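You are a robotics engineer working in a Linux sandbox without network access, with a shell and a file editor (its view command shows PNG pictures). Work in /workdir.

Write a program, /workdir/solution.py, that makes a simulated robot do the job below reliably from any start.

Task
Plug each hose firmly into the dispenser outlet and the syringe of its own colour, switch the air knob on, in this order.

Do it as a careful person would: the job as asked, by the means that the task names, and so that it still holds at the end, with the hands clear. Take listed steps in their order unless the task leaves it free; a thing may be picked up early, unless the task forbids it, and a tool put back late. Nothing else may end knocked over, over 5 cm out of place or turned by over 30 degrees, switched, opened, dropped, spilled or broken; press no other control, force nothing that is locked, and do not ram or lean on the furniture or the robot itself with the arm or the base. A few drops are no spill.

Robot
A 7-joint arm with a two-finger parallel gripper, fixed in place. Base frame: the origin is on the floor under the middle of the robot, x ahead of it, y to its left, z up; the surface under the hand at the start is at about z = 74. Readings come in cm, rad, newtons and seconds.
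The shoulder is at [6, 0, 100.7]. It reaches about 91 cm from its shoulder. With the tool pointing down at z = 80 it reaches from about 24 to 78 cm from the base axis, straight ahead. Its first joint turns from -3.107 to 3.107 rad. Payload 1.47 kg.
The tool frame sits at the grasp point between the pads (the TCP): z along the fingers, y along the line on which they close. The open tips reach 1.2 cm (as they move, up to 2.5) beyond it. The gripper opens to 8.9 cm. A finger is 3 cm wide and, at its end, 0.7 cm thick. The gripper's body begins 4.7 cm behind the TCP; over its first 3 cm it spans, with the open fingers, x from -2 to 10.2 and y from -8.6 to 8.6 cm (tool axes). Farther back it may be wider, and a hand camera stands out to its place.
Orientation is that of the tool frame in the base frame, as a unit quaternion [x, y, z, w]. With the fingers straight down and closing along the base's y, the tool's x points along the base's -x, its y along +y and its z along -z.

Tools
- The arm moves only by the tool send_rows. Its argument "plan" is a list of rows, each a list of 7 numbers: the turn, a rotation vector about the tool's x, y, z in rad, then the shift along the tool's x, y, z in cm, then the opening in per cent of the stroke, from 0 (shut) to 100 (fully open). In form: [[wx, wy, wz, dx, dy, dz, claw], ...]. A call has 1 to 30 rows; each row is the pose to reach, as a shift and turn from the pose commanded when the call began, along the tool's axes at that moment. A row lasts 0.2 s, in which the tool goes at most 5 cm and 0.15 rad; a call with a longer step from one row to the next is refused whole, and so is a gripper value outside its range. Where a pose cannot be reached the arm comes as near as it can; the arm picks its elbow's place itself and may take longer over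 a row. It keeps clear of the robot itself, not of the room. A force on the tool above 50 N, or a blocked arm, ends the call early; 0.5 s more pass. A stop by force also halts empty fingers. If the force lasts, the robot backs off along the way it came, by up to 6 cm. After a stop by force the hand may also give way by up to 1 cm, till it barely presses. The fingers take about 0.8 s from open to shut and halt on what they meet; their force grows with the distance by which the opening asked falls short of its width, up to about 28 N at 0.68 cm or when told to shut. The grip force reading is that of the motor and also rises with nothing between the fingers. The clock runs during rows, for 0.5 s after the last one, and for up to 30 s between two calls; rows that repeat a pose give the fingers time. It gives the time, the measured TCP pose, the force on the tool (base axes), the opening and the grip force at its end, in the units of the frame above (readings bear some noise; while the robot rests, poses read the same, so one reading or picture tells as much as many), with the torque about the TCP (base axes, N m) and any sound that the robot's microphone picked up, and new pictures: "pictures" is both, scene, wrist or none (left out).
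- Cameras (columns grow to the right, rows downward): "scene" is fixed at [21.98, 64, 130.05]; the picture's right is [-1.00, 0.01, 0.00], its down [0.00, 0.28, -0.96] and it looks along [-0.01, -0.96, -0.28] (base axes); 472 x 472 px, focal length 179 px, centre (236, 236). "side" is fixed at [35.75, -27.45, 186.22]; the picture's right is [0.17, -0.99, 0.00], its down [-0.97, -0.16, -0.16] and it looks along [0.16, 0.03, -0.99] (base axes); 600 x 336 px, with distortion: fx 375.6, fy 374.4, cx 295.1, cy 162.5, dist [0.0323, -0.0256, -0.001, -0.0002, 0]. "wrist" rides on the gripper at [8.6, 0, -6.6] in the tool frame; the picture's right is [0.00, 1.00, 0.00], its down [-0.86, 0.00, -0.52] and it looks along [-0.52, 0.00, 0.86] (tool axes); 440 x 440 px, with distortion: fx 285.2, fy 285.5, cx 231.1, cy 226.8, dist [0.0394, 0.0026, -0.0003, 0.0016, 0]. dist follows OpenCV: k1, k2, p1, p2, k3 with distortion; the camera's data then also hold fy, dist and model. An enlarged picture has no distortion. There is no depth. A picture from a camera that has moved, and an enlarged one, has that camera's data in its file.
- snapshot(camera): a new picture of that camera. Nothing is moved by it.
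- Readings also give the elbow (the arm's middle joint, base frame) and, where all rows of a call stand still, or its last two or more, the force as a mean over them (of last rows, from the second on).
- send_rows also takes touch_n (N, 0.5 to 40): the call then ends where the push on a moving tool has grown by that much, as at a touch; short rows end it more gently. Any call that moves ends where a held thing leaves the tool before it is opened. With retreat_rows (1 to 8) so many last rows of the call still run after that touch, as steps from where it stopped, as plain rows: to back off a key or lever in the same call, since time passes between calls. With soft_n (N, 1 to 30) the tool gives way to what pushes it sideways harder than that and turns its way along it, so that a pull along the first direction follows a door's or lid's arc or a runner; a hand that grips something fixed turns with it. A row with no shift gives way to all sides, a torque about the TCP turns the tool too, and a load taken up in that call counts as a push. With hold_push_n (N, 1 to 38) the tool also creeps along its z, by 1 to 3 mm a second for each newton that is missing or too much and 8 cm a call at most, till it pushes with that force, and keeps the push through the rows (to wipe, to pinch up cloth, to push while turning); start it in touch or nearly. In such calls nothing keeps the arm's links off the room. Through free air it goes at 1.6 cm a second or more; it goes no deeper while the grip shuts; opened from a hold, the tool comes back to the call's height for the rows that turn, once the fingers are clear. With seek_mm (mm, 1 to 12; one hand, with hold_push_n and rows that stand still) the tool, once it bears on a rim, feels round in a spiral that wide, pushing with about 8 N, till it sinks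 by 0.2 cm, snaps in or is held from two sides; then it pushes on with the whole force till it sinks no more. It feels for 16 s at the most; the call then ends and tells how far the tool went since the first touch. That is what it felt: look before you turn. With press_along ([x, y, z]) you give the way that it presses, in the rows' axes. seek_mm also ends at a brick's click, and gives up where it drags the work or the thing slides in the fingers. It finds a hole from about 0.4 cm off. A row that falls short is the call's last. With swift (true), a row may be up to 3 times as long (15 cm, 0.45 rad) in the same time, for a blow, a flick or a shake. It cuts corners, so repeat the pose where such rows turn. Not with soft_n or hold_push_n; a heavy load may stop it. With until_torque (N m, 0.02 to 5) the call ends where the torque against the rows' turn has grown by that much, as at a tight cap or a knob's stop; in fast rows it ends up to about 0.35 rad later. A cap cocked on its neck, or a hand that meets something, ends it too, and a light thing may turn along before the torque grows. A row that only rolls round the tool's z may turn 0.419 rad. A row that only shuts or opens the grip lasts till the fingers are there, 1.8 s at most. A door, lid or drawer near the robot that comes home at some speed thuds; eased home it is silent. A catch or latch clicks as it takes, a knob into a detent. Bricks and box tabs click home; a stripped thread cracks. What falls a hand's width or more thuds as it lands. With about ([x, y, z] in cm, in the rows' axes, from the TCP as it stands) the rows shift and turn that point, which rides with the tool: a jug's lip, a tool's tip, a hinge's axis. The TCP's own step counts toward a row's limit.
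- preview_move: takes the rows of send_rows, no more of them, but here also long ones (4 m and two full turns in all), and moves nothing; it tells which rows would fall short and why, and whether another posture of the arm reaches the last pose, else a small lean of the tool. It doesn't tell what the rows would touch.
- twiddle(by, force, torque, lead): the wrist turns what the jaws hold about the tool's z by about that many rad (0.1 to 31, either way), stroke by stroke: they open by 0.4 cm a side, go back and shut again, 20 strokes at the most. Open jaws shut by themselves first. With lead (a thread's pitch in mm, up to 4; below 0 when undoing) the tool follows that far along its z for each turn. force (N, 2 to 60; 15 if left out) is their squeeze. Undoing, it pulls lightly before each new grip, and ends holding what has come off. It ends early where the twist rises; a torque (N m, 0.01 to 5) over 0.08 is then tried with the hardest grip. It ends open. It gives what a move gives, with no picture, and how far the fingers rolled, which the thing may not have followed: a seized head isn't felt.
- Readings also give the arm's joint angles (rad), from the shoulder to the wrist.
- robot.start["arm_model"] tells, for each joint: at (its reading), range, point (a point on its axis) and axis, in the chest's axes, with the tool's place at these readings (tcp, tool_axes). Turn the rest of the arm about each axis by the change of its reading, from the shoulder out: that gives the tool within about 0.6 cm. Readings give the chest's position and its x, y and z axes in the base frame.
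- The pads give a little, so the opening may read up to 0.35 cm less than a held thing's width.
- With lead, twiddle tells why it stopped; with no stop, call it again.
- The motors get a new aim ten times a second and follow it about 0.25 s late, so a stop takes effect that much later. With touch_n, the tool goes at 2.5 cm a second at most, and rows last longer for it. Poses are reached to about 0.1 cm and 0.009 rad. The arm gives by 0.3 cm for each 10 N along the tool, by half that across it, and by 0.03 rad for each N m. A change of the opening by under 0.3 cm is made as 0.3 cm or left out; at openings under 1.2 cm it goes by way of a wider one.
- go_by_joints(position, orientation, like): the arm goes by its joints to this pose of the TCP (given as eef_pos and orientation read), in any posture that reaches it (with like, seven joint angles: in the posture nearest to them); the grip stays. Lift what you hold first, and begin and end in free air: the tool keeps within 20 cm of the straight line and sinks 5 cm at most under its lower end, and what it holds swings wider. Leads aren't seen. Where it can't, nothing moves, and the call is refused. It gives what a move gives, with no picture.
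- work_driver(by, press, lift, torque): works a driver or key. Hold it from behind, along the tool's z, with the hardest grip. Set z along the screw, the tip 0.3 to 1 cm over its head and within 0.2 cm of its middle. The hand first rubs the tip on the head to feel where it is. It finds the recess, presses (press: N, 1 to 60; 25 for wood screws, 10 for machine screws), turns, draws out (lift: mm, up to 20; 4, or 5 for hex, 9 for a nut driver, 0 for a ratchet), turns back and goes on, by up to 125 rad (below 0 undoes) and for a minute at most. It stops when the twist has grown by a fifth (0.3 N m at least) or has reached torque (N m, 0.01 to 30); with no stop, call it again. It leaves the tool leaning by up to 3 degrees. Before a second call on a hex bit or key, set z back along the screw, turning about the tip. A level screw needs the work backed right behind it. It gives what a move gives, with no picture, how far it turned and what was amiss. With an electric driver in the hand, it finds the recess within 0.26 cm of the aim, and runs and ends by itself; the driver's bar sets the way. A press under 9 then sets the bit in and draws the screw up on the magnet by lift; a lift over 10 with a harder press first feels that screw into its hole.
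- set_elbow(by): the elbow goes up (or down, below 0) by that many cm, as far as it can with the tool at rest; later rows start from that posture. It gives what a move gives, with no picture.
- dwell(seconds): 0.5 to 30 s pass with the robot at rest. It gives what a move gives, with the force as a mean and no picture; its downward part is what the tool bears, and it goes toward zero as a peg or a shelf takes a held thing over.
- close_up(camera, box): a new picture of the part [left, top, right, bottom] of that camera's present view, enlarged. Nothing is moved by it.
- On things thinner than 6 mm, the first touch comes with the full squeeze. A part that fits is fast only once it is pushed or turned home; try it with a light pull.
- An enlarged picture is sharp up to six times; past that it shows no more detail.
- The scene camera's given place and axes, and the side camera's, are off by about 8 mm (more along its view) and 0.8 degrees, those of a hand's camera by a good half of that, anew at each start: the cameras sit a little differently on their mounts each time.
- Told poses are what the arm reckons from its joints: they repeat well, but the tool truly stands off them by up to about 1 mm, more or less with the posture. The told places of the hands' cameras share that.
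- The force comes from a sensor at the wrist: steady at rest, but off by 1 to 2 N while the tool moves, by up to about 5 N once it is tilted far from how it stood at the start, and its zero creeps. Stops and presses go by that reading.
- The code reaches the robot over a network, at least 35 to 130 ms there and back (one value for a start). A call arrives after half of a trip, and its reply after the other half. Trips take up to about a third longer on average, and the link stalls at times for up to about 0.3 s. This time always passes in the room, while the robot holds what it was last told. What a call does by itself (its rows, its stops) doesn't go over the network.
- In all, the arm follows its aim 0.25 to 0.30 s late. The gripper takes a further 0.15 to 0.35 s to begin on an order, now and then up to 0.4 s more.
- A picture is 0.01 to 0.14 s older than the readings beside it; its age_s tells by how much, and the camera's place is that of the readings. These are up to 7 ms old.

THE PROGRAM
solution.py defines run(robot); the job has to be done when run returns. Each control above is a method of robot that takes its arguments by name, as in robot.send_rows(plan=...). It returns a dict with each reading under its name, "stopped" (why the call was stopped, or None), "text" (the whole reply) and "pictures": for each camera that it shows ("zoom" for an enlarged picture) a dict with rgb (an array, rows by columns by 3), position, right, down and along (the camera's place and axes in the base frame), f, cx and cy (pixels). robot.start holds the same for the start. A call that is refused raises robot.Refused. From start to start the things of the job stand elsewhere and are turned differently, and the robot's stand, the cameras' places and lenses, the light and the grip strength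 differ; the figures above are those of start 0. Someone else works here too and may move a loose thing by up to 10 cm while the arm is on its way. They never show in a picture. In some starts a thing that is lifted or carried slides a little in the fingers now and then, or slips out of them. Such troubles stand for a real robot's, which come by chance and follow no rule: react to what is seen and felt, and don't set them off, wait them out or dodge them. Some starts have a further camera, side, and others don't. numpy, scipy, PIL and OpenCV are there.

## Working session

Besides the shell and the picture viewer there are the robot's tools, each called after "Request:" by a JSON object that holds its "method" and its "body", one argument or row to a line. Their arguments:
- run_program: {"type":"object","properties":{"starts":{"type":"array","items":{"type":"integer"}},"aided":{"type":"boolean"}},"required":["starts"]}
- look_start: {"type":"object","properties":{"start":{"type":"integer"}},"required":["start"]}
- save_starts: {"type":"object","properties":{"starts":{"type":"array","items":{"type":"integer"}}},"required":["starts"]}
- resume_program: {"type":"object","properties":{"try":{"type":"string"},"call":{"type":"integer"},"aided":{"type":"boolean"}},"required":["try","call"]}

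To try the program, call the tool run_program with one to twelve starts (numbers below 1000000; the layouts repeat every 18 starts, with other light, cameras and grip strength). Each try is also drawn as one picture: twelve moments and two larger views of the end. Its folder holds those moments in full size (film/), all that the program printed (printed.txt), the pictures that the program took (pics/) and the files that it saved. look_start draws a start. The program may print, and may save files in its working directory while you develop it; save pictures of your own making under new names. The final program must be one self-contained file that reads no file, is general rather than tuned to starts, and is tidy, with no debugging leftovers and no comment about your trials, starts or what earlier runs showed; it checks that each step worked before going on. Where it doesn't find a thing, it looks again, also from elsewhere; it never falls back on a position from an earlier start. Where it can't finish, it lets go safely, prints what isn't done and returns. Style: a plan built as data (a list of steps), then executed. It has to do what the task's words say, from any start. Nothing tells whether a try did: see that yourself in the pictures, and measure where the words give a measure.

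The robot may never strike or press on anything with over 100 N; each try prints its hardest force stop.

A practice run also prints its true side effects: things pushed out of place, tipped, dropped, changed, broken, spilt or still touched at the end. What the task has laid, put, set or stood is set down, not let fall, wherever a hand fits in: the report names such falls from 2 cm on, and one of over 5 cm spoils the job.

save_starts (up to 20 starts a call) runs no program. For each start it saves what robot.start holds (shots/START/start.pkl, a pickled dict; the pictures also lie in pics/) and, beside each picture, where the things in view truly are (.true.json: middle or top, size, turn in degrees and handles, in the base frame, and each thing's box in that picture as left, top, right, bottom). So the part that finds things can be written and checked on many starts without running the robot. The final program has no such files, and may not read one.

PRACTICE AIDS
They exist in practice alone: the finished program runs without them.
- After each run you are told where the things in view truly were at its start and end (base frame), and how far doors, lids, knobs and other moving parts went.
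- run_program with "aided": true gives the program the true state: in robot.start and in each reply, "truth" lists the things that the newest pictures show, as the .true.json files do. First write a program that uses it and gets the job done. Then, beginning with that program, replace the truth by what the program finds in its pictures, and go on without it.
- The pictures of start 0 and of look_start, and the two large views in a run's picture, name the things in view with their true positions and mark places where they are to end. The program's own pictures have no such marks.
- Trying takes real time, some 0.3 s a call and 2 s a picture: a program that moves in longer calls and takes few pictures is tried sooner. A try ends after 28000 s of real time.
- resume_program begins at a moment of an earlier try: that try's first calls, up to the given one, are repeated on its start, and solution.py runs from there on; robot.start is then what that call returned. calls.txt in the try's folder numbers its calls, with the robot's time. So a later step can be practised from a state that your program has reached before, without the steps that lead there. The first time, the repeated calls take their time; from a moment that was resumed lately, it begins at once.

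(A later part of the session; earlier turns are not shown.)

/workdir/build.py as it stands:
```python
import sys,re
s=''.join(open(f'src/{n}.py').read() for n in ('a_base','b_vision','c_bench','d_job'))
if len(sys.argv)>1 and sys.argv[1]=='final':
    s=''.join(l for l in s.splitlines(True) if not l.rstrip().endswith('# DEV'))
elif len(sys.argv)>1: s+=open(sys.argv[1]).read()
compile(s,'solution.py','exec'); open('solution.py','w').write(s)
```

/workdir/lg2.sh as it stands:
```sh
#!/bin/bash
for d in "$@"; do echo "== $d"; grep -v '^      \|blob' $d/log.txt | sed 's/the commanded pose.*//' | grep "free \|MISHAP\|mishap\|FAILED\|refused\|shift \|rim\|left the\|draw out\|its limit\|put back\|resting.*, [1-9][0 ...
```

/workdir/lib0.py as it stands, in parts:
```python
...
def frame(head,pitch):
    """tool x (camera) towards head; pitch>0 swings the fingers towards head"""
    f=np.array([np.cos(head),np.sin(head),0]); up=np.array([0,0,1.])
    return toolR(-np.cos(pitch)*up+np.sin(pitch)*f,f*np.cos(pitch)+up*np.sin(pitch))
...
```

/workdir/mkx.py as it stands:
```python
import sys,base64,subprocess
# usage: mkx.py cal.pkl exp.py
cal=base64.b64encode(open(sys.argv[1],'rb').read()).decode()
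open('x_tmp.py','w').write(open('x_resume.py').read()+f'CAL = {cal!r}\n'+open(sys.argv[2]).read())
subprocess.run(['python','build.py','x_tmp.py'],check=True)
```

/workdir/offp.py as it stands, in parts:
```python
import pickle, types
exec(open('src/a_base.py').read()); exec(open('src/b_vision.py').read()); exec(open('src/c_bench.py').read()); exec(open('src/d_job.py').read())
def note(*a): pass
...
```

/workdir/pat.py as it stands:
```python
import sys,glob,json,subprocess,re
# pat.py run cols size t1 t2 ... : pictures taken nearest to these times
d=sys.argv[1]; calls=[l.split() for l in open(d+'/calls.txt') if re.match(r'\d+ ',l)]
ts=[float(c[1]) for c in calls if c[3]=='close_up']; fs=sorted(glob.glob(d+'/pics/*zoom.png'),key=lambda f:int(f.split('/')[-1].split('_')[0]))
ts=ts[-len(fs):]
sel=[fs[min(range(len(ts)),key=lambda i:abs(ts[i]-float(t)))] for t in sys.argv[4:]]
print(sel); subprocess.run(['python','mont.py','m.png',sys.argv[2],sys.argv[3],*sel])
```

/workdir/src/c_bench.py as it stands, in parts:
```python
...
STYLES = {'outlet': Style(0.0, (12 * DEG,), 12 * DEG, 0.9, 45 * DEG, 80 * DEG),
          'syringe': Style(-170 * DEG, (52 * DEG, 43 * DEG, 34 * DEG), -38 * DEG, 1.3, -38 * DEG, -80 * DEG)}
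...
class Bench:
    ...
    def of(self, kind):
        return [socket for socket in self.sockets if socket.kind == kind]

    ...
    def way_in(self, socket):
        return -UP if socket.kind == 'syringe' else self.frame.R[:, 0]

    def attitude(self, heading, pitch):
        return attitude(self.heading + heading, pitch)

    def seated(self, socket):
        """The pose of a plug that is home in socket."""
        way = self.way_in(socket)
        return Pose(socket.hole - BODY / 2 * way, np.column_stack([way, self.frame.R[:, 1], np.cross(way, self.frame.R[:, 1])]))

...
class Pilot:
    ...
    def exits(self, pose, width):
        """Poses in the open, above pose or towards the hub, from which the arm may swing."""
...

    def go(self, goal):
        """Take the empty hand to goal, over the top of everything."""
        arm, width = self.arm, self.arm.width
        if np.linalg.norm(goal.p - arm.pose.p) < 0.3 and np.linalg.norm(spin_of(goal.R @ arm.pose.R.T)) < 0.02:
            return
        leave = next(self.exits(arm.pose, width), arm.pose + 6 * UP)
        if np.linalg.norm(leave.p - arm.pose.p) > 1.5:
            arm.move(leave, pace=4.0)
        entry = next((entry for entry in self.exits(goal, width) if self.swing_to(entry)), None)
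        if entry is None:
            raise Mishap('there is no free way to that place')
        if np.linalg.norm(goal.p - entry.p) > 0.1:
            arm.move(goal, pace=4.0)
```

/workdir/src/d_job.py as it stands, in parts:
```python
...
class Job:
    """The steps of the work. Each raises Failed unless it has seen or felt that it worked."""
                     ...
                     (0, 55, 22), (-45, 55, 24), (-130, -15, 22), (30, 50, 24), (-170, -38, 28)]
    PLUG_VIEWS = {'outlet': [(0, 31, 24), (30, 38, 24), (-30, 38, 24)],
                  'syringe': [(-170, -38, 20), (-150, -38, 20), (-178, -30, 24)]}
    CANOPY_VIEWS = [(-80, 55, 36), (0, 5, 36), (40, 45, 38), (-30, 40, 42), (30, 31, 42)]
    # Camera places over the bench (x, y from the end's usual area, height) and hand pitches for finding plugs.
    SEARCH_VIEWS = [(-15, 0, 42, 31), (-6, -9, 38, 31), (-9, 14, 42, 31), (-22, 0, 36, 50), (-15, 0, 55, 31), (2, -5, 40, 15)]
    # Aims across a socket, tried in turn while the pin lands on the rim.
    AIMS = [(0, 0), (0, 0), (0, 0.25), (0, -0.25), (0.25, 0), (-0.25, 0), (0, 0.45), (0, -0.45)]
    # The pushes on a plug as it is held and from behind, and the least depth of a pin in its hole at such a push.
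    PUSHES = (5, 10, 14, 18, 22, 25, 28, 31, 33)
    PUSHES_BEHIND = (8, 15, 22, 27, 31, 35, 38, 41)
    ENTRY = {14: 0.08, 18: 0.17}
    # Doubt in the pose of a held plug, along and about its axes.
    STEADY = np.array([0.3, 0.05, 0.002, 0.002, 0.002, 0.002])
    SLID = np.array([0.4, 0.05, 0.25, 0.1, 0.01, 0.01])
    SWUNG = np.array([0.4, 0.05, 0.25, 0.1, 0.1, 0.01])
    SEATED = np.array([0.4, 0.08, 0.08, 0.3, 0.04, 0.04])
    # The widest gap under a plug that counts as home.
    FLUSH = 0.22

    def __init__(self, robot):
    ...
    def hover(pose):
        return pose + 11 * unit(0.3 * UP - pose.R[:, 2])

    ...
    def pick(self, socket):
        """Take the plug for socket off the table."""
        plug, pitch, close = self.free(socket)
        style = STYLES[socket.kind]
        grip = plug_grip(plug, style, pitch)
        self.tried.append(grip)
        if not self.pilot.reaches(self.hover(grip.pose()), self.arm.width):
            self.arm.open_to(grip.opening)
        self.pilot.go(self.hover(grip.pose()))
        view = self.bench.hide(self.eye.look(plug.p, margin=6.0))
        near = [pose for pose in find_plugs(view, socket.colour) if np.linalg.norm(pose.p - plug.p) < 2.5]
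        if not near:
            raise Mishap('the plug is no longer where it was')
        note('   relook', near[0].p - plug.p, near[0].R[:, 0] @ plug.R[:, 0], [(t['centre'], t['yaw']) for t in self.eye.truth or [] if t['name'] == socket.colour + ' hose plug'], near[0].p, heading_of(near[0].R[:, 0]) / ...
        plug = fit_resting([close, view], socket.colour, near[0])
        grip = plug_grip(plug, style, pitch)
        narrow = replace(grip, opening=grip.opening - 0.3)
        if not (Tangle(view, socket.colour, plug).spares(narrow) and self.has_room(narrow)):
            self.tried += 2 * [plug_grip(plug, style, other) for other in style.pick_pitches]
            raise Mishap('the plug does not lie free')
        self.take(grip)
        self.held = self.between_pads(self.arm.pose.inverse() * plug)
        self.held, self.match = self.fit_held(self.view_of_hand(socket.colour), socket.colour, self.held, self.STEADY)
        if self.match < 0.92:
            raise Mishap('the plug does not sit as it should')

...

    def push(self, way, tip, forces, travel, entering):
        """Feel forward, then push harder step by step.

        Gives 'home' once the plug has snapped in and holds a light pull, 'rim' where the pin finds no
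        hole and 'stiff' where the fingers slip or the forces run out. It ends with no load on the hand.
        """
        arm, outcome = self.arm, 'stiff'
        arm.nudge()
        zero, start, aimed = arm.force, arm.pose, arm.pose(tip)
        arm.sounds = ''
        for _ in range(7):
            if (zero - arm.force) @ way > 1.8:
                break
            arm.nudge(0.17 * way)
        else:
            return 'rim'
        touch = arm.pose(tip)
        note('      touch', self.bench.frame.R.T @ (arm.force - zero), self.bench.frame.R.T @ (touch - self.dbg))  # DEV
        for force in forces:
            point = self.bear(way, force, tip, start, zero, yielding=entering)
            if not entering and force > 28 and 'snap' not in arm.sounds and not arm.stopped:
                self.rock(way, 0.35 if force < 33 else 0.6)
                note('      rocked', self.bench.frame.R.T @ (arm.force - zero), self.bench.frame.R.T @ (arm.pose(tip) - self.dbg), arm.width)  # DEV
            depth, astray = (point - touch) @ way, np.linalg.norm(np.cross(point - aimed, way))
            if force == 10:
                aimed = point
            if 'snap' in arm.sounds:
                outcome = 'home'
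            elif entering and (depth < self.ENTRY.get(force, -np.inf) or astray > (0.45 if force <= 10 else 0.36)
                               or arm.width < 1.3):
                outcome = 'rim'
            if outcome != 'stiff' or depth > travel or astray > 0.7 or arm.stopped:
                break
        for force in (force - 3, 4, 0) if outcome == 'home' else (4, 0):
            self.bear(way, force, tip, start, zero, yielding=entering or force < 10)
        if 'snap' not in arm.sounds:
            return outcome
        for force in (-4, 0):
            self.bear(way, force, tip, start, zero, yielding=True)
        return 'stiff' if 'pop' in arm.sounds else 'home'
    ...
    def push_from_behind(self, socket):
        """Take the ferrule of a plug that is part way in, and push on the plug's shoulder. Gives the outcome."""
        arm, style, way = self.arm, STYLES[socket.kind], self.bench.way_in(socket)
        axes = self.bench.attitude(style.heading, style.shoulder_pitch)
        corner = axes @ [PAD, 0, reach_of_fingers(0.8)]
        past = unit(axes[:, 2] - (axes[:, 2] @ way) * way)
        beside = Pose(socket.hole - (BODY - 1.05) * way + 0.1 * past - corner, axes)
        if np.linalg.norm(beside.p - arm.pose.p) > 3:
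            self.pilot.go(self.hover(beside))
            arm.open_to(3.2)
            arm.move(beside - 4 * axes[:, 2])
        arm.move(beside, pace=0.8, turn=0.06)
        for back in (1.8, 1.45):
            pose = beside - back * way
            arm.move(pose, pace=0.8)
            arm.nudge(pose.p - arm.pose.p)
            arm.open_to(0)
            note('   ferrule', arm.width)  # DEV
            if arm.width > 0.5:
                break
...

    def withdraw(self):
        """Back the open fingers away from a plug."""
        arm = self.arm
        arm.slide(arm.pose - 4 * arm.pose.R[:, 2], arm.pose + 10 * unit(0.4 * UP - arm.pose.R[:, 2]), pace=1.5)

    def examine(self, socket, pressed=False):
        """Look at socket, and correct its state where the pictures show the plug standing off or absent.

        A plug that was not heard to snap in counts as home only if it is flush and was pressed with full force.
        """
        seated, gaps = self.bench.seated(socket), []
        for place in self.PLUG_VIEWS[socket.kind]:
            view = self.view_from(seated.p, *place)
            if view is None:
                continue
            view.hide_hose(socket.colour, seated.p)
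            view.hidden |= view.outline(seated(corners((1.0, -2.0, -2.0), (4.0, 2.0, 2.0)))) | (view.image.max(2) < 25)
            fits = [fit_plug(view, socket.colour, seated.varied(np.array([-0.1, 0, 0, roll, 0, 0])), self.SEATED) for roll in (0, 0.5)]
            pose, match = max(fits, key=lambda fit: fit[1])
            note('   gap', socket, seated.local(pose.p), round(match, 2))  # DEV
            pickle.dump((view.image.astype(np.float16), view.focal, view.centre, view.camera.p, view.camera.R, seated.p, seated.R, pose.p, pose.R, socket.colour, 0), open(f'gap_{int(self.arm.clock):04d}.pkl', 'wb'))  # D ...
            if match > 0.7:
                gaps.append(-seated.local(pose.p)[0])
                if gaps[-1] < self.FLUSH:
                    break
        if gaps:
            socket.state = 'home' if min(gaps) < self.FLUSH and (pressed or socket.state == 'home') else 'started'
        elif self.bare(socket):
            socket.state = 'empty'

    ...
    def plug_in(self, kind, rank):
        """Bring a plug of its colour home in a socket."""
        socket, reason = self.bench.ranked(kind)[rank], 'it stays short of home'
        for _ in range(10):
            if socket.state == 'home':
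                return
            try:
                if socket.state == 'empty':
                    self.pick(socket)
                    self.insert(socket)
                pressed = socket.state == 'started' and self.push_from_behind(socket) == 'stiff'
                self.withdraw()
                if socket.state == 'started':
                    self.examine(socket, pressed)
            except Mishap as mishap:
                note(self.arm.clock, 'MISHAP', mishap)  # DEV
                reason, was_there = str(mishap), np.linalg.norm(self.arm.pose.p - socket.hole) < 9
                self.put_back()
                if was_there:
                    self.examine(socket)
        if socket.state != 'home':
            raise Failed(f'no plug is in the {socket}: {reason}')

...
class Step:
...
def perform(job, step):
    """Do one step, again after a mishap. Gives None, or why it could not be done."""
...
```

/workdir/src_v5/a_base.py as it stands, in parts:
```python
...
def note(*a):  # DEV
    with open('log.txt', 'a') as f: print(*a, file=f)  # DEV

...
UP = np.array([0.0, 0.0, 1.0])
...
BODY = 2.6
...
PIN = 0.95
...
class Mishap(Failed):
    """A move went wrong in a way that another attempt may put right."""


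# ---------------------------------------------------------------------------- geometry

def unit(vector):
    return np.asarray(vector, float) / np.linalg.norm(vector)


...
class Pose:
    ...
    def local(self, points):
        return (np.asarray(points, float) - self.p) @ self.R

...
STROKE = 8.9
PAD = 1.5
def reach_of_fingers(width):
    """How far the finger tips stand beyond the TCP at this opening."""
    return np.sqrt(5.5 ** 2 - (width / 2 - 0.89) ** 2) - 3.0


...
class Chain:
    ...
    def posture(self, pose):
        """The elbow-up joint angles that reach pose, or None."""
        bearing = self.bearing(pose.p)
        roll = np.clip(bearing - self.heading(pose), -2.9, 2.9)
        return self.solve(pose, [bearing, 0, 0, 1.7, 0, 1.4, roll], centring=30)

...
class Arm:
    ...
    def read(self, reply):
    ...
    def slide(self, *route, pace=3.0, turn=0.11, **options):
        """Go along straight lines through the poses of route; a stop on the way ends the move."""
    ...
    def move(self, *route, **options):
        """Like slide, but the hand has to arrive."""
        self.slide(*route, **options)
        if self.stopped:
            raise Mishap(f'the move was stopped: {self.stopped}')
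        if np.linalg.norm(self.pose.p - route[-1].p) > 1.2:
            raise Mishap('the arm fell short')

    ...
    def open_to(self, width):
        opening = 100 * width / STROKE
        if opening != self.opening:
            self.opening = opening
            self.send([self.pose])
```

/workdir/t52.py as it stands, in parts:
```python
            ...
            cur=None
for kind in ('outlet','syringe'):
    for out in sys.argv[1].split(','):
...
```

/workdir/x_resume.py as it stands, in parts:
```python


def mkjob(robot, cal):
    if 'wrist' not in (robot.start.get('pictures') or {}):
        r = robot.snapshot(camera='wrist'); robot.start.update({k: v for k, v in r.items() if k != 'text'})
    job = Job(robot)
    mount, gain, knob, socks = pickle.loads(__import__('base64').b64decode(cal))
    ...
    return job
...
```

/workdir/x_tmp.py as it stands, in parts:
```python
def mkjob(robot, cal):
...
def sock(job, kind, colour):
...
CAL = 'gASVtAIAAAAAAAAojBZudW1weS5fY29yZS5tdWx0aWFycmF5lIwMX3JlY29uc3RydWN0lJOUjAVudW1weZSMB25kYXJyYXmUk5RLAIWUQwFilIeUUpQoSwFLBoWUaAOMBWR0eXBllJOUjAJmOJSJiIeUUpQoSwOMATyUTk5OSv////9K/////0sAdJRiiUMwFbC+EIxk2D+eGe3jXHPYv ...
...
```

```bash
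cd /workdir && python - <<'EOF'
import glob,re
import numpy as np
exec(open('t52.py').read().split("for kind in")[0])
v=[]
for kind,out,l in rows:
    d=dict((int(a),float(b)) for a,b in re.findall(r' (\d+):(-?[\d.]+)',l)[::-1])
    if out!='rim' and 25 in d and 14 in d: v.append((round(d[25]-d[14],2),l[:24],out))
print(len(v),sorted(v)[:8])
p='src/d_job.py'; s=open(p).read()
def rep(a,b):
    global s
    assert s.count(a)==1,a
    s=s.replace(a,b)
rep('''    # The pushes on a plug as it is held and from behind, and the least depth of a pin in its hole at such a push.
''','''    # The pushes on a plug as it is held and from behind.
''')
rep('''    ENTRY = {14: 0.08, 18: 0.17}
''','''    # How far a pin that is in its hole advances at least, from one push to another.
    ENTRY = {(0, 14): 0.08, (0, 18): 0.17, (14, 25): 0.05}
''')
rep('''        touch = arm.pose(tip)
''','''        touch, depths = arm.pose(tip), {0: 0.0}
''')
rep('''            depth, astray = (point - touch) @ way, np.linalg.norm(np.cross(point - aimed, way))
''','''            depths[force], astray = (point - touch) @ way, np.linalg.norm(np.cross(point - aimed, way))
''')
rep('''            elif entering and (depth < self.ENTRY.get(force, -np.inf) or astray > (0.45 if force <= 10 else 0.36)
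                               or arm.width < 1.3):
                outcome = 'rim'
            if outcome != 'stiff' or depth > travel or''','''            elif entering and (self.blocked(depths) or astray > (0.45 if force <= 10 else 0.36) or arm.width < 1.3):
                outcome = 'rim'
            if outcome != 'stiff' or depths[force] > travel or''')
rep('''    def push(self, way''','''    def blocked(self, depths):
        """Whether the depths reached under each push tell of a pin that stands on the rim."""
        return any(depths[high] - depths[low] < least for (low, high), least in self.ENTRY.items() if high in depths)

    def push(self, way''')
rep('''            self.pilot.go(self.hover(beside))
            arm.open_to(3.2)
            arm.move(beside - 4 * axes[:, 2])
''','''            upright = Pose(beside.p, self.bench.attitude(style.heading, style.pitch))
            self.pilot.go(self.hover(upright))
            arm.open_to(3.2)
            arm.move(upright - 4 * upright.R[:, 2])
''')
rep('''    def withdraw(self):
        """Back the open fingers away from a plug."""
        arm = self.arm
        arm.slide(arm.pose - 4 * arm.pose.R[:, 2], arm.pose + 10 * unit(0.4 * UP - arm.pose.R[:, 2]), pace=1.5)
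''','''    def withdraw(self, socket):
        """Back the open fingers away from the plug in socket."""
        pose, style = self.arm.pose, STYLES[socket.kind]
        upright = Pose(pose.p, self.bench.attitude(style.heading, style.pitch))
        self.arm.slide(pose - 4 * pose.R[:, 2], upright + 10 * unit(0.4 * UP - pose.R[:, 2]), pace=1.5)
''')
rep("self.withdraw()","self.withdraw(socket)")
rep('''            if match > 0.7:
                gaps.append(-seated.local(pose.p)[0])
                if gaps[-1] < self.FLUSH:
                    break
''','''            gap = -seated.local(pose.p)[0]
            if match > 0.7 and gap < PIN + 0.1:
                gaps.append(gap)
                if gap < self.FLUSH:
                    break
''')
rep("                if was_there:\n","                if was_there or socket.plugged:\n")
open(p,'w').write(s)
EOF
cat > e1.py <<'EOF'
def run(robot):
    job = mkjob(robot, CAL); arm = job.arm; b = job.bench; arm.opening = 100 * 3.2 / STROKE
    for s in b.of('outlet'): s.state = 'home'
    red = sock(job, 'outlet', 'red'); red.state = 'started'
    job.examine(red); print(red.state)
    print(perform(job, Step('x', Job.plug_in, ('outlet', 2))), red.state)
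    for s in b.of('outlet'):
        s.state = 'started'; print(s, job.push_from_behind(s), arm.joints); job.withdraw(s); print(arm.reply['text'].count('out of reach'), arm.joints); job.examine(s, True); print(s.state)
EOF
python mkx.py runs/036_start105/cal.pkl e1.py
```

```text
193 [(0.01, '036_start105  368.9  r t', 'stiff'), (0.1, '030_start34   131.3  g t', 'home'), (0.1, '033_start51   368.3  r t', 'home'), (0.11, '030_start34   184.2  y t', 'home'), (0.12, '034_start69   246.1  g t', 'stiff'), (0.13, '023_start20   587.5  y t', 'stiff'), (0.14, '022_start31   192.8  y t', 'home'), (0.14, '030_start35   497.7  r t', 'stiff')]
```

Request:
{"method": "resume_program", "body": {
  "try": "036_start105",
  "call": 228
}}

```text
start 105: the program crashed; ended at 569 s after 103 calls; force stops 0; side effects: none; picture: runs/038_start105/film.png
truly, at the start (base frame, cm): yellow hose middle [31.6, 15.8, 74.3]; yellow hose plug middle [14.4, 32.8, 74.7], turned 45.0 degrees; yellow hose plug middle [48.8, -1.2, 74.7], turned -135.0 degrees; green hose middle [42.0, 24.5, 74.4]; green hose plug middle [30.9, 45.4, 74.7], turned 35.0 degrees; green hose plug middle [53.8, 4.1, 74.7], turned -144.0 degrees; red hose middle [48.2, 20.8, 74.3]; red hose plug middle [29.9, 36.0, 74.7], turned 48.0 degrees; red hose plug middle [67.0, 6.1, 74.7], turned -131.0 degrees; air knob middle [39.4, 44.9, 84.2], turned to 0.0 degrees (shut 0.0, open 90.0)
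truly, at the end (base frame, cm): yellow hose middle [35.8, 17.8, 75.2]; yellow hose plug middle [36.9, 39.0, 78.5], turned -44.0 degrees; yellow hose plug middle [48.8, -1.2, 74.7], turned -134.0 degrees; green hose middle [36.1, 22.3, 75.2]; green hose plug middle [41.0, 35.0, 78.5], turned -45.0 degrees; green hose plug middle [49.9, 7.8, 74.7], turned -140.0 degrees; red hose middle [37.8, 22.7, 75.3]; red hose plug middle [32.8, 43.1, 78.6], turned -47.0 degrees; red hose plug middle [55.5, 7.3, 74.7], turned -120.0 degrees; air knob middle [39.4, 44.9, 84.2], turned to 0.0 degrees (shut 0.0, open 90.0); wide blue bangle middle [7.3, 57.3, 74.7], turned 169.0 degrees; green bangle middle [1.1, 51.2, 74.4], turned -172.0 degrees; wide pink bangle middle [13.4, 63.5, 75.0], turned 152.0 degrees; white bangle middle [19.6, 69.6, 74.4], turned 173.0 degrees; white bangle middle [1.1, 63.6, 74.4], turned 158.0 degrees; yellow bangle middle [-5.1, 57.4, 74.4], turned 157.0 degrees
truly, parts that move: air knob turns from 0 (shut) to 90 (open) degrees: 0 at the start, 0 to 0 on the way, 0 at the end
empty
None home
Traceback (most recent call last):
  File "solution.py", line 1832, in run
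    s.state = 'started'; print(s, job.push_from_behind(s), arm.joints); job.withdraw(s); print(arm.reply['text'].count('out of reach'), arm.joints); job.examine(s, True); print(s.state)
                                  ~~~~~~~~~~~~~~~~~~~~^^^
  File "solution.py", line 1614, in push_from_behind
    self.pilot.go(self.hover(upright))
    ~~~~~~~~~~~~~^^^^^^^^^^^^^^^^^^^^^
  File "solution.py", line 971, in go
    arm.move(leave, pace=4.0)
    ~~~~~~~~^^^^^^^^^^^^^^^^^
  File "solution.py", line 291, in move
    raise Mishap('the arm fell short')
<run_path>.Mishap: the arm fell short
```

```bash
cd /workdir && grep -v "^      " runs/038_start105/log.txt | cut -c1-170 | tail -30; tail -12 runs/038_start105/calls.txt; cat > e1.py <<'EOF'
def run(robot):
    job = mkjob(robot, CAL); arm = job.arm; b = job.bench; arm.opening = 100 * 3.2 / STROKE
    for s in b.of('outlet'): s.state = 'home'
    print(robot.start['text'][:700])
    print(b.frame.local(arm.pose.p), arm.chain.posture(arm.pose))
    for e in job.pilot.exits(arm.pose, 3.2): print('exit', b.frame.local(e.p), arm.chain.posture(e))
    leave = next(job.pilot.exits(arm.pose, 3.2))
    arm.slide(leave, pace=4.0); print(arm.reply['text'], leave.p)
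EOF
python mkx.py runs/036_start105/cal.pkl e1.py
```

```text
   resting 0.986 [(np.float64(0.986), 0)]
    blob red [58.21  7.95 74.77] -28 overlap 0.93 [0.33 0.  ]
    blob yellow [48.94 -1.36 74.75] -41 overlap 0.91 [0.12 0.  ]
    blob green [51.03  9.09 74.77] -36 overlap 0.93 [0.29 0.  ]
   shift [-16.83 -24.48  74.22] -92 0 0.45 0.1 [-3.88 -3.81  0.  ] 6
   ! 441.6 stopped in row 9: the force on the tool changed by as much as was asked; the commanded pose now lies on the row's line, as far along as the tool got []
   down [-0.   -0.01 -0.03] [0.1 0.6 0.1]
   width 0.32
    blob red [31.38 38.86 74.76] 88 overlap 0.93 [0.32 0.  ]
458.9 free red outlet [-9.95  1.44 74.76] 43 True [(True, False)]
   resting 0.984 [(np.float64(0.984), 0)]
   shift [-17.85  -9.17  74.22] 41 0 0.45 0.1 [-2.86 -3.2   0.  ] 6
   ! 469.6 stopped in row 9: the force on the tool changed by as much as was asked; the commanded pose now lies on the row's line, as far along as the tool got []
   down [-0.03  0.   -0.03] [0.1 0.1 0.6]
   width 0.32
    blob red [30.86 34.24 74.76] 92 overlap 0.9 [0.33 0.  ]
487.3 free red outlet [-13.6   -1.45  74.76] 46 True [(True, True)]
   resting 0.984 [(np.float64(0.984), 0)]
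    blob red [30.81 34.26 74.82] 92 overlap 0.98 [0.33 0.  ]
   relook [-0.07  0.05  0.07] 0.9994168561027604 [] [30.81 34.26 74.82] 2.0209332477553232
   resting 0.979 [(np.float64(0.979), 0)]
   down [ 0.01 -0.03 -0.01] [0.4 0.3 0. ]
   width 1.67
   inspect [ 0.09 -0.08 -0.  ] [ 0.01 -0.02  0.05] 0.99 1.67 tip [ 0.09 -0.07  0.  ]
   carry 0 [array([-14.39,  -2.23,  79.5 ]), array([-16.63,   3.36,  83.55]), array([-10.63,   3.36,  80.55])]
   inspect [-0.02 -0.07 -0.  ] [ 0.   -0.03  0.04] 0.982 1.73 tip [-0.02 -0.07  0.  ]
539.5 insert red outlet (0, 0) stiff
   ferrule 0.81
   ! 557.1 None ['heard: snap']
563.8 behind red outlet home
320 553.3 s send_rows
321 554.5 s send_rows
322 555.8 s send_rows
323 557.1 s send_rows
324 558.3 s send_rows
325 560.0 s send_rows
326 561.3 s send_rows
327 562.5 s send_rows
328 563.8 s send_rows
329 565.7 s send_rows
330 568.5 s send_rows
331 569.4 s send_rows
```

Request:
{"method": "resume_program", "body": {
  "try": "038_start105",
  "call": 330
}}

```text
start 105: the program ran to its end; ended at 570 s after 2 calls; force stops 0; side effects: none; picture: runs/039_start105/film.png
truly, at the start (base frame, cm): yellow hose middle [31.6, 15.8, 74.3]; yellow hose plug middle [14.4, 32.8, 74.7], turned 45.0 degrees; yellow hose plug middle [48.8, -1.2, 74.7], turned -135.0 degrees; green hose middle [42.0, 24.5, 74.4]; green hose plug middle [30.9, 45.4, 74.7], turned 35.0 degrees; green hose plug middle [53.8, 4.1, 74.7], turned -144.0 degrees; red hose middle [48.2, 20.8, 74.3]; red hose plug middle [29.9, 36.0, 74.7], turned 48.0 degrees; red hose plug middle [67.0, 6.1, 74.7], turned -131.0 degrees; air knob middle [39.4, 44.9, 84.2], turned to 0.0 degrees (shut 0.0, open 90.0)
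truly, at the end (base frame, cm): yellow hose middle [35.8, 17.8, 75.2]; yellow hose plug middle [36.9, 39.0, 78.5], turned -44.0 degrees; yellow hose plug middle [48.8, -1.2, 74.7], turned -134.0 degrees; green hose middle [36.1, 22.3, 75.2]; green hose plug middle [41.0, 35.0, 78.5], turned -45.0 degrees; green hose plug middle [49.9, 7.8, 74.7], turned -140.0 degrees; red hose middle [37.8, 22.7, 75.3]; red hose plug middle [32.8, 43.1, 78.6], turned -47.0 degrees; red hose plug middle [55.5, 7.3, 74.7], turned -120.0 degrees; air knob middle [39.4, 44.9, 84.2], turned to 0.0 degrees (shut 0.0, open 90.0); wide blue bangle middle [7.3, 57.3, 74.7], turned 169.0 degrees; green bangle middle [1.1, 51.2, 74.4], turned -172.0 degrees; wide pink bangle middle [13.4, 63.5, 75.0], turned 152.0 degrees; white bangle middle [19.6, 69.6, 74.4], turned 173.0 degrees; white bangle middle [1.1, 63.6, 74.4], turned 158.0 degrees; yellow bangle middle [-5.1, 57.4, 74.4], turned 157.0 degrees
truly, parts that move: air knob turns from 0 (shut) to 90 (open) degrees: 0 at the start, 0 to 0 on the way, 0 at the end
clock: 568.5
eef_pos: [25.89, 36.1, 87.52]
orientation: [0.918, 0.382, 0.098, -0.039]
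wrist_force: [0.3, 0.1, 0.1]
ft_torque: [-0.01, 0.06, 0.01]
gripper_width: 3.16
grasp_force: 0.0
joint angles: [3.0, 0.497, -1.888, 2.541, 0.677, 0.667, -0.188]
elbow: [-5.71, 6.68, 127.19]
joints allow a turn about the tool's z of: [0.349, -2.793]
chest position: [-0.01, 0.0, 100.71]
chest axes: [[1.0, 0.0, 0.0], [0.0, 1.0, 0.0], [0.0, 0.0, 1.0]]
[-15.78   3.39  87.52] [ 1.07 -0.17  0.02  2.58 -0.12  0.53  0.4 ]
exit [-15.78   3.39  99.  ] [ 1.08 -0.35  0.02  2.39 -0.08  0.91  0.35]
exit [-16.75  -0.63  99.  ] [ 0.98 -0.43  0.01  2.45 -0.05  0.91  0.23]
exit [-17.71  -4.65  99.  ] [ 0.88 -0.49  0.01  2.49 -0.03  0.92  0.11]
exit [-16.75  -0.63  93.  ] [ 0.98 -0.35  0.02  2.57 -0.06  0.72  0.25]
exit [-19. -10.  99.] [ 0.73 -0.54 -0.    2.53  0.01  0.94 -0.07]
exit [-15.78   3.39 105.  ] [ 1.08 -0.39  0.02  2.24 -0.07  1.09  0.33]
exit [-17.71  -4.65  90.  ] [ 0.88 -0.35  0.01  2.67 -0.03  0.62  0.12]
exit [-16.   -10.17  91.5 ] [ 0.73 -0.32 -0.    2.59  0.01  0.66 -0.07]
clock: 569.9
eef_pos: [25.92, 36.1, 90.88]
orientation: [0.918, 0.382, 0.099, -0.039]
wrist_force: [0.5, -0.1, -0.3]
ft_torque: [0.02, 0.09, 0.02]
gripper_width: 3.16
grasp_force: 0.1
joint angles: [3.049, 0.586, -1.993, 2.496, 0.682, 0.803, -0.206]
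elbow: [-7.92, 6.09, 126.31]
out of reach, approached as far as the arm can: row 1 (row 1: the arm would meet the robot's body; short by 0.5 cm and 0.0 rad)
joints allow a turn about the tool's z of: [0.0, -2.793]
chest position: [-0.01, 0.0, 100.71]
chest axes: [[1.0, 0.0, 0.0], [0.0, 1.0, 0.0], [0.0, 0.0, 1.0]] [25.89 36.1  99.  ]
```

```bash
cd /workdir && python - <<'EOF'
def edit(p,*pairs):
    s=open(p).read()
    for a,b in pairs:
        assert s.count(a)==1,a
        s=s.replace(a,b)
    open(p,'w').write(s)
edit('src/a_base.py',('''    """A move went wrong in a way that another attempt may put right."""
''','''    """A move went wrong in a way that another attempt may put right."""


class Short(Mishap):
    """The arm cannot follow a move to its end."""
'''),("raise Mishap('the arm fell short')","raise Short('the arm fell short')"))
edit('src/c_bench.py',('''    def go(self, goal):
''','''    def leave(self):
        """Take the hand up into the open, by the first exit that the arm can get to."""
        arm = self.arm
        for pose in itertools.chain(self.exits(arm.pose, arm.width), [arm.pose + 6 * UP]):
            with suppress(Short):
                if np.linalg.norm(pose.p - arm.pose.p) > 1.5:
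                    arm.move(pose, pace=4.0)
                return
            note('   exit short', self.bench.frame.local(pose.p), self.bench.frame.local(arm.pose.p), arm.joints)  # DEV
        raise Mishap('the hand cannot get into the open')

    def go(self, goal):
'''),('''        leave = next(self.exits(arm.pose, width), arm.pose + 6 * UP)
        if np.linalg.norm(leave.p - arm.pose.p) > 1.5:
            arm.move(leave, pace=4.0)
''','''        self.leave()
'''))
EOF
cat > e1.py <<'EOF'
def run(robot):
    job = mkjob(robot, CAL); arm = job.arm; b = job.bench; arm.opening = 100 * 3.2 / STROKE
    for s in b.of('outlet'): s.state = 'home'
    for s in b.of('outlet'):
        s.state = 'started'; print(s, job.push_from_behind(s), arm.joints); job.withdraw(s); print(arm.reply['text'].count('out of reach'), arm.joints); job.examine(s, True); print(s.state)
EOF
python mkx.py runs/036_start105/cal.pkl e1.py
```

```text
(no output)
```

Request:
{"method": "resume_program", "body": {
  "try": "038_start105",
  "call": 330
}}

```text
start 105: the program ran to its end; ended at 755 s after 113 calls; force stops 1, the hardest at 52 N; side effects: none; picture: runs/040_start105/film.png
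truly, at the start (base frame, cm): yellow hose middle [31.6, 15.8, 74.3]; yellow hose plug middle [14.4, 32.8, 74.7], turned 45.0 degrees; yellow hose plug middle [48.8, -1.2, 74.7], turned -135.0 degrees; green hose middle [42.0, 24.5, 74.4]; green hose plug middle [30.9, 45.4, 74.7], turned 35.0 degrees; green hose plug middle [53.8, 4.1, 74.7], turned -144.0 degrees; red hose middle [48.2, 20.8, 74.3]; red hose plug middle [29.9, 36.0, 74.7], turned 48.0 degrees; red hose plug middle [67.0, 6.1, 74.7], turned -131.0 degrees; air knob middle [39.4, 44.9, 84.2], turned to 0.0 degrees (shut 0.0, open 90.0)
truly, at the end (base frame, cm): yellow hose middle [35.9, 17.9, 75.2]; yellow hose plug middle [36.9, 39.0, 78.5], turned -45.0 degrees; yellow hose plug middle [48.8, -1.2, 74.7], turned -134.0 degrees; green hose middle [36.1, 22.3, 75.1]; green hose plug middle [41.0, 34.9, 78.4], turned -39.0 degrees; green hose plug middle [49.9, 7.8, 74.7], turned -141.0 degrees; red hose middle [37.4, 22.9, 75.2]; red hose plug middle [32.8, 43.1, 78.6], turned -48.0 degrees; red hose plug middle [55.1, 7.5, 74.7], turned -121.0 degrees; air knob middle [39.4, 44.9, 84.2], turned to 0.0 degrees (shut 0.0, open 90.0); wide blue bangle middle [7.3, 57.3, 74.7], turned 169.0 degrees; wide pink bangle middle [13.4, 63.5, 75.0], turned 152.0 degrees; green bangle middle [1.1, 51.2, 74.4], turned -172.0 degrees
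truly, parts that move: air knob turns from 0 (shut) to 90 (open) degrees: 0 at the start, 0 to 0 on the way, 0 at the end
red outlet stiff [ 2.01  0.59 -0.88  2.73 -0.07 -0.69  0.66]
0 [ 2.98  0.47 -1.87  2.54  0.67  0.65 -0.18]
home
yellow outlet stiff [ 1.99  0.78 -1.11  2.77 -0.41 -0.89  0.91]
0 [-0.   -0.39  0.98  2.62  0.52  0.59 -0.22]
home
green outlet stiff [ 0.79  0.38 -0.01  2.79 -0.   -0.82  0.  ]
0 [ 0.81 -0.23 -0.02  2.62 -0.01  0.54  0.  ]
home
```

```bash
cd /workdir && cut -c1-170 runs/040_start105/log.txt
```

```text
   exit short [-15.78   3.39  99.  ] [-15.72   3.37  90.92] [ 3.05  0.59 -1.99  2.5   0.68  0.8  -0.21]
   exit short [-16.75  -0.63  99.  ] [-15.73   3.36  90.89] [ 3.05  0.58 -1.99  2.5   0.68  0.81 -0.21]
   exit short [-17.71  -4.65  99.  ] [-15.8    3.21  91.06] [ 3.05  0.59 -2.    2.5   0.68  0.81 -0.21]
   exit short [-16.75  -0.63  93.  ] [-15.93   2.57  91.37] [ 3.06  0.6  -2.03  2.5   0.68  0.82 -0.23]
   exit short [-19. -10.  99.] [-15.92   2.59  91.37] [ 3.06  0.6  -2.02  2.5   0.68  0.82 -0.23]
   exit short [-15.78   3.39 105.  ] [-15.92   2.59  91.37] [ 3.06  0.6  -2.02  2.5   0.68  0.82 -0.23]
   via hub
   ferrule 0.32
   ferrule 0.76
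      touch [-4.11 -0.14  0.95] [-0.   -0.   -0.01]
      8 [-7.59  0.03  0.7 ] [ 0.   -0.   -0.01] 0.76
      15 [-13.9    0.22   0.06] [ 0.01 -0.   -0.01] 0.76
      22 [-19.67   0.51  -0.41] [ 0.03  0.01 -0.02] 0.76
      27 [-26.81   0.94  -1.36] [ 0.03  0.01 -0.01] 0.76
      31 [-30.46   1.69  -1.34] [ 0.04  0.11 -0.03] 0.76
      rocked [-30.14   2.19  -2.63] [ 0.06  0.13 -0.07] 0.76
      35 [-33.66   3.02  -2.5 ] [ 0.06  0.13 -0.06] 0.76
      rocked [-27.23   2.62  -5.92] [ 0.29  0.11 -0.02] 0.76
      38 [-36.14   4.11  -5.83] [ 0.3   0.1  -0.02] 0.76
      rocked [-32.89   4.57  -9.59] [ 0.44  0.1  -0.12] 0.76
      41 [-39.07   5.08 -11.88] [ 0.44  0.09 -0.12] 0.76
      rocked [-38.79   4.57 -12.  ] [ 0.45  0.08 -0.1 ] 0.76
      4 [-10.12   0.32   1.23] [ 0.43  0.07 -0.27] 0.76
      0 [-0.42 -0.12  0.08] [ 0.43  0.08 -0.28] 0.76
627.3 behind red outlet stiff
   exit short [-15.43   3.45  99.  ] [-15.46   3.41  92.36] [ 3.06  0.59 -2.03  2.47  0.67  0.85 -0.2 ]
   exit short [-16.5   -0.59  99.  ] [-15.45   3.39  92.38] [ 3.06  0.59 -2.03  2.47  0.66  0.85 -0.2 ]
   exit short [-17.57  -4.62  99.  ] [-15.45   3.39  92.38] [ 3.06  0.59 -2.03  2.47  0.66  0.85 -0.2 ]
   exit short [-16.5   -0.59  93.  ] [-15.44   3.16  92.35] [ 3.06  0.59 -2.03  2.47  0.66  0.85 -0.2 ]
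   exit short [-19. -10.  99.] [-15.43   3.18  92.35] [ 3.06  0.59 -2.03  2.47  0.66  0.85 -0.2 ]
   exit short [-15.43   3.45 105.  ] [-15.43   3.18  92.35] [ 3.06  0.59 -2.03  2.47  0.66  0.85 -0.2 ]
   via hub
   gap red outlet [0.01 0.03 0.01] 0.98
   ferrule 0.65
      touch [-1.9   0.18  0.37] [-0.   -0.    0.01]
      8 [-7.63  0.66  0.57] [ 0.01 -0.    0.  ] 0.65
      15 [-14.5    0.84   1.15] [ 0.01 -0.   -0.  ] 0.65
      22 [-19.62   0.46  -0.1 ] [0.02 0.01 0.03] 0.65
      27 [-26.79   0.25   0.12] [0.02 0.04 0.03] 0.65
      31 [-31.22   0.66   1.7 ] [0.02 0.05 0.03] 0.65
      rocked [-31.09   0.28   1.59] [0.02 0.04 0.02] 0.65
      35 [-32.62   0.5    0.65] [0.03 0.06 0.01] 0.65
      rocked [-35.01   0.96   2.61] [0.03 0.05 0.03] 0.65
      38 [-36.91   1.25   2.34] [0.03 0.06 0.03] 0.65
      rocked [-36.67   1.12   1.72] [0.03 0.05 0.03] 0.65
      41 [-41.16   2.62   3.98] [0.04 0.05 0.03] 0.65
      rocked [-41.18   2.57   3.12] [0.04 0.03 0.04] 0.65
      4 [-8.79 -1.73 -0.8 ] [0.03 0.02 0.05] 0.65
      0 [-2.48  1.36  0.39] [0.02 0.03 0.05] 0.65
689.8 behind yellow outlet stiff
   gap yellow outlet [ 0.05  0.04 -0.  ] 0.99
   ferrule 0.32
   ferrule 0.81
      touch [-2.24 -0.47  0.55] [0. 0. 0.]
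      8 [-8.94 -0.38  1.32] [ 0.    0.   -0.02] 0.81
      15 [-13.17  -0.31   0.04] [ 0.    0.   -0.02] 0.81
      22 [-20.75  -0.28  -1.13] [ 0.01  0.01 -0.01] 0.81
      27 [-25.91   0.8    0.06] [ 0.01  0.02 -0.  ] 0.81
      31 [-29.73   1.03  -2.08] [0.05 0.09 0.04] 0.81
      rocked [-30.54   1.37  -0.62] [0.06 0.11 0.04] 0.81
      35 [-33.74   2.42  -1.01] [0.07 0.1  0.05] 0.81
      rocked [-30.97   2.68   4.74] [0.4  0.13 0.52] 0.76
      38 [-40.75   3.82  12.09] [0.4  0.11 0.49] 0.76
      rocked [-40.59   3.15  10.93] [0.4  0.05 0.46] 0.76
      41 [-43.71   4.35  17.38] [0.4  0.08 0.37] 0.76
   ! 744.0 stopped in row 3: the force on the tool passed its limit at 52 N (the readings are from after the stop); the commanded pose is now the measured one []
      rocked [-4.8  -1.08  3.72] [0.34 0.05 0.36] 0.76
      4 [-3.58  0.05 -0.69] [0.36 0.05 0.35] 0.73
      0 [-0.77 -1.4  -0.17] [0.35 0.06 0.36] 0.73
746.5 behind green outlet stiff
   gap green outlet [-0.02  0.    0.  ] 1.0
```

```bash
cd /workdir && cat > e1.py <<'EOF'
def run(robot):
    job = mkjob(robot, CAL); arm = job.arm; b = job.bench; arm.opening = 100 * 3.2 / STROKE
    for s in b.of('outlet'): s.state = 'home'
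    style = STYLES['outlet']; first = True
    for variant in 'ABC':
      for socket in b.of('outlet')[:2]:
        way = b.way_in(socket); axes = b.attitude(style.heading, style.shoulder_pitch)
        corner = axes @ [PAD, 0, reach_of_fingers(0.8)]
        past = unit(axes[:, 2] - (axes[:, 2] @ way) * way)
        beside = Pose(socket.hole - (BODY - 1.05) * way + 0.1 * past - corner, axes)
        upright = Pose(beside.p, b.attitude(style.heading, style.pitch))
        if not first:
            job.pilot.go(job.hover(upright)); arm.move(upright + 1.0 * way + UP); j0 = arm.joints
            arm.move(beside, pace=0.8, turn=0.06); arm.move(beside - 1.8 * way, pace=0.8); arm.move(beside - 1.0 * way, pace=0.8)
        first = False
        j1 = arm.joints; pose = arm.pose; upright = Pose(pose.p, upright.R)
        if variant == 'A': arm.slide(upright + 4 * UP, upright + 10 * UP, pace=1.5)
        if variant == 'B': arm.slide(upright + 1.0 * UP, upright + 10 * UP, pace=1.5, turn=0.06)
        if variant == 'C': arm.slide(pose + 4 * UP, pose + 9 * UP, upright + 14 * UP + 6 * way, pace=1.5)
        print(variant, socket, j1, '->', arm.joints, arm.reply['text'].count('out of reach'), arm.stopped)
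        job.pilot.leave(); print('    left', b.frame.local(arm.pose.p), arm.joints)
EOF
python mkx.py runs/036_start105/cal.pkl e1.py
```

```text
(no output)
```

Request:
{"method": "resume_program", "body": {
  "try": "038_start105",
  "call": 329
}}

```text
start 105: the program ran to its end; ended at 650 s after 43 calls; force stops 0; side effects: none; picture: runs/041_start105/film.png
truly, at the start (base frame, cm): yellow hose middle [31.6, 15.8, 74.3]; yellow hose plug middle [14.4, 32.8, 74.7], turned 45.0 degrees; yellow hose plug middle [48.8, -1.2, 74.7], turned -135.0 degrees; green hose middle [42.0, 24.5, 74.4]; green hose plug middle [30.9, 45.4, 74.7], turned 35.0 degrees; green hose plug middle [53.8, 4.1, 74.7], turned -144.0 degrees; red hose middle [48.2, 20.8, 74.3]; red hose plug middle [29.9, 36.0, 74.7], turned 48.0 degrees; red hose plug middle [67.0, 6.1, 74.7], turned -131.0 degrees; air knob middle [39.4, 44.9, 84.2], turned to 0.0 degrees (shut 0.0, open 90.0)
truly, at the end (base frame, cm): yellow hose middle [35.8, 17.8, 75.2]; yellow hose plug middle [36.9, 39.0, 78.5], turned -44.0 degrees; yellow hose plug middle [48.8, -1.2, 74.7], turned -134.0 degrees; green hose middle [36.1, 22.3, 75.2]; green hose plug middle [41.0, 35.0, 78.5], turned -45.0 degrees; green hose plug middle [49.9, 7.8, 74.7], turned -140.0 degrees; red hose middle [37.8, 22.7, 75.3]; red hose plug middle [32.8, 43.1, 78.5], turned -46.0 degrees; red hose plug middle [55.5, 7.3, 74.7], turned -120.0 degrees; air knob middle [39.4, 44.9, 84.2], turned to 0.0 degrees (shut 0.0, open 90.0); wide pink bangle middle [13.4, 63.5, 75.0], turned 152.0 degrees; white bangle middle [19.6, 69.6, 74.4], turned 173.0 degrees; wide blue bangle middle [7.3, 57.3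, 74.7], turned 169.0 degrees
truly, parts that move: air knob turns from 0 (shut) to 90 (open) degrees: 0 at the start, 0 to 0 on the way, 0 at the end
A red outlet [ 2.04  0.59 -0.9   2.74 -0.07 -0.68  0.67] -> [ 1.63 -0.05 -0.58  2.39 -0.15  0.59  0.38] 0 None
    left [-10.39   3.33  99.02] [ 1.6  -0.21 -0.51  2.23 -0.21  0.9   0.41]
A yellow outlet [ 1.71  0.54 -0.77  2.77 -0.14 -0.81  0.51] -> [ 1.06 -0.07 -0.15  2.42 -0.06  0.58  0.17] 0 None
    left [-10.04  -2.49  99.02] [ 1.05 -0.21 -0.12  2.25 -0.07  0.89  0.17]
B red outlet [ 2.    0.59 -0.87  2.73 -0.04 -0.69  0.64] -> [ 1.32 -0.03 -0.27  2.38 -0.12  0.58  0.36] 0 None
    left [-10.09   3.36  99.01] [ 1.31 -0.17 -0.24  2.22 -0.13  0.89  0.36]
B yellow outlet [ 1.71  0.53 -0.78  2.77 -0.15 -0.8   0.52] -> [ 0.72 -0.07  0.2   2.42 -0.03  0.58  0.15] 0 None
    left [-10.12  -2.44  99.03] [ 0.72 -0.21  0.19  2.26  0.02  0.88  0.11]
C red outlet [ 2.02  0.59 -0.88  2.73 -0.04 -0.69  0.65] -> [ 2.18  0.23 -1.21  2.1   0.25  0.76  0.05] 0 None
    left [-4.05  3.2  98.98] [ 2.3   0.09 -1.31  2.01  0.06  0.91  0.18]
C yellow outlet [ 1.77  0.56 -0.83  2.77 -0.18 -0.8   0.57] -> [-0.92 -0.27  1.76  2.14  0.37  0.77 -0.15] 0 None
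    left [-4.08 -2.41 98.98] [-0.67 -0.22  1.49  2.04  0.27  0.92 -0.09]
```

```bash
cd /workdir && cat > ed.py <<'EOF'
def edit(p,*pairs):
    s=open(p).read()
    for a,b in pairs:
        assert s.count(a)==1,a
        s=s.replace(a,b)
    open(p,'w').write(s)
EOF
python - <<'EOF'
from ed import edit
edit('src/d_job.py',('''        pose, style = self.arm.pose, STYLES[socket.kind]
        upright = Pose(pose.p, self.bench.attitude(style.heading, style.pitch))
        self.arm.slide(pose - 4 * pose.R[:, 2], upright + 10 * unit(0.4 * UP - pose.R[:, 2]), pace=1.5)
''','''        style = STYLES[socket.kind]
        upright = Pose(self.arm.pose.p, self.bench.attitude(style.heading, style.pitch))
        self.arm.slide(upright - 4 * upright.R[:, 2], self.hover(upright), pace=1.5)
'''))
EOF
python build.py; ./lg2.sh runs/036_start105 | sed -n '26,38p'; python pat.py runs/036_start105 5 260 490.3 519.9 550.5 577.8 606.3
```

```text
482.6 FAILED plug the third outlet no plug is in the red outlet: the arm fell short
490.3 free green syringe [-17.19 -33.52  74.77] -81 True [(False, True), (False, True), (False, True)]
   shift [-17.19 -32.75  74.75] -84 -15 1.732 0.1 [-3.58  1.49  0.  ] 6
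519.9 free green syringe [-20.68 -32.21  74.75] -82 True [(False, True), (False, True), (False, True)]
   shift [-20.58 -32.13  74.75] -96 -15 1.732 0.1 [5.85 0.   0.  ] 6
550.5 free green syringe [-15.26 -32.64  74.75] -86 True [(False, True), (False, True), (False, True)]
   shift [-15.16 -32.57  74.75] 79 12 1.732 0.1 [-2.65  0.01  0.  ] 6
577.8 free green syringe [-17.95 -32.99  74.75] -93 True [(False, True), (False, True), (False, True)]
   shift [-17.81 -32.97  74.75] -94 0 1.732 0.51 [-2.9  0.   0. ] 6
606.3 free green syringe [-21.   -33.31  74.75] -87 True [(False, True), (False, True), (False, True)]
   shift [-20.91 -33.26  74.75] -88 0 1.732 0.51 [6.19 0.   0.  ] 6
637.4 free green syringe [-14.85 -33.42  74.77] -76 True [(True, True), (True, True), (True, True)]
705.9 free red syringe [-18.19 -41.33  74.81] -49 True [(True, True), (True, True), (True, True)]
['runs/036_start105/pics/332_zoom.png', 'runs/036_start105/pics/351_zoom.png', 'runs/036_start105/pics/370_zoom.png', 'runs/036_start105/pics/389_zoom.png', 'runs/036_start105/pics/407_zoom.png']
```

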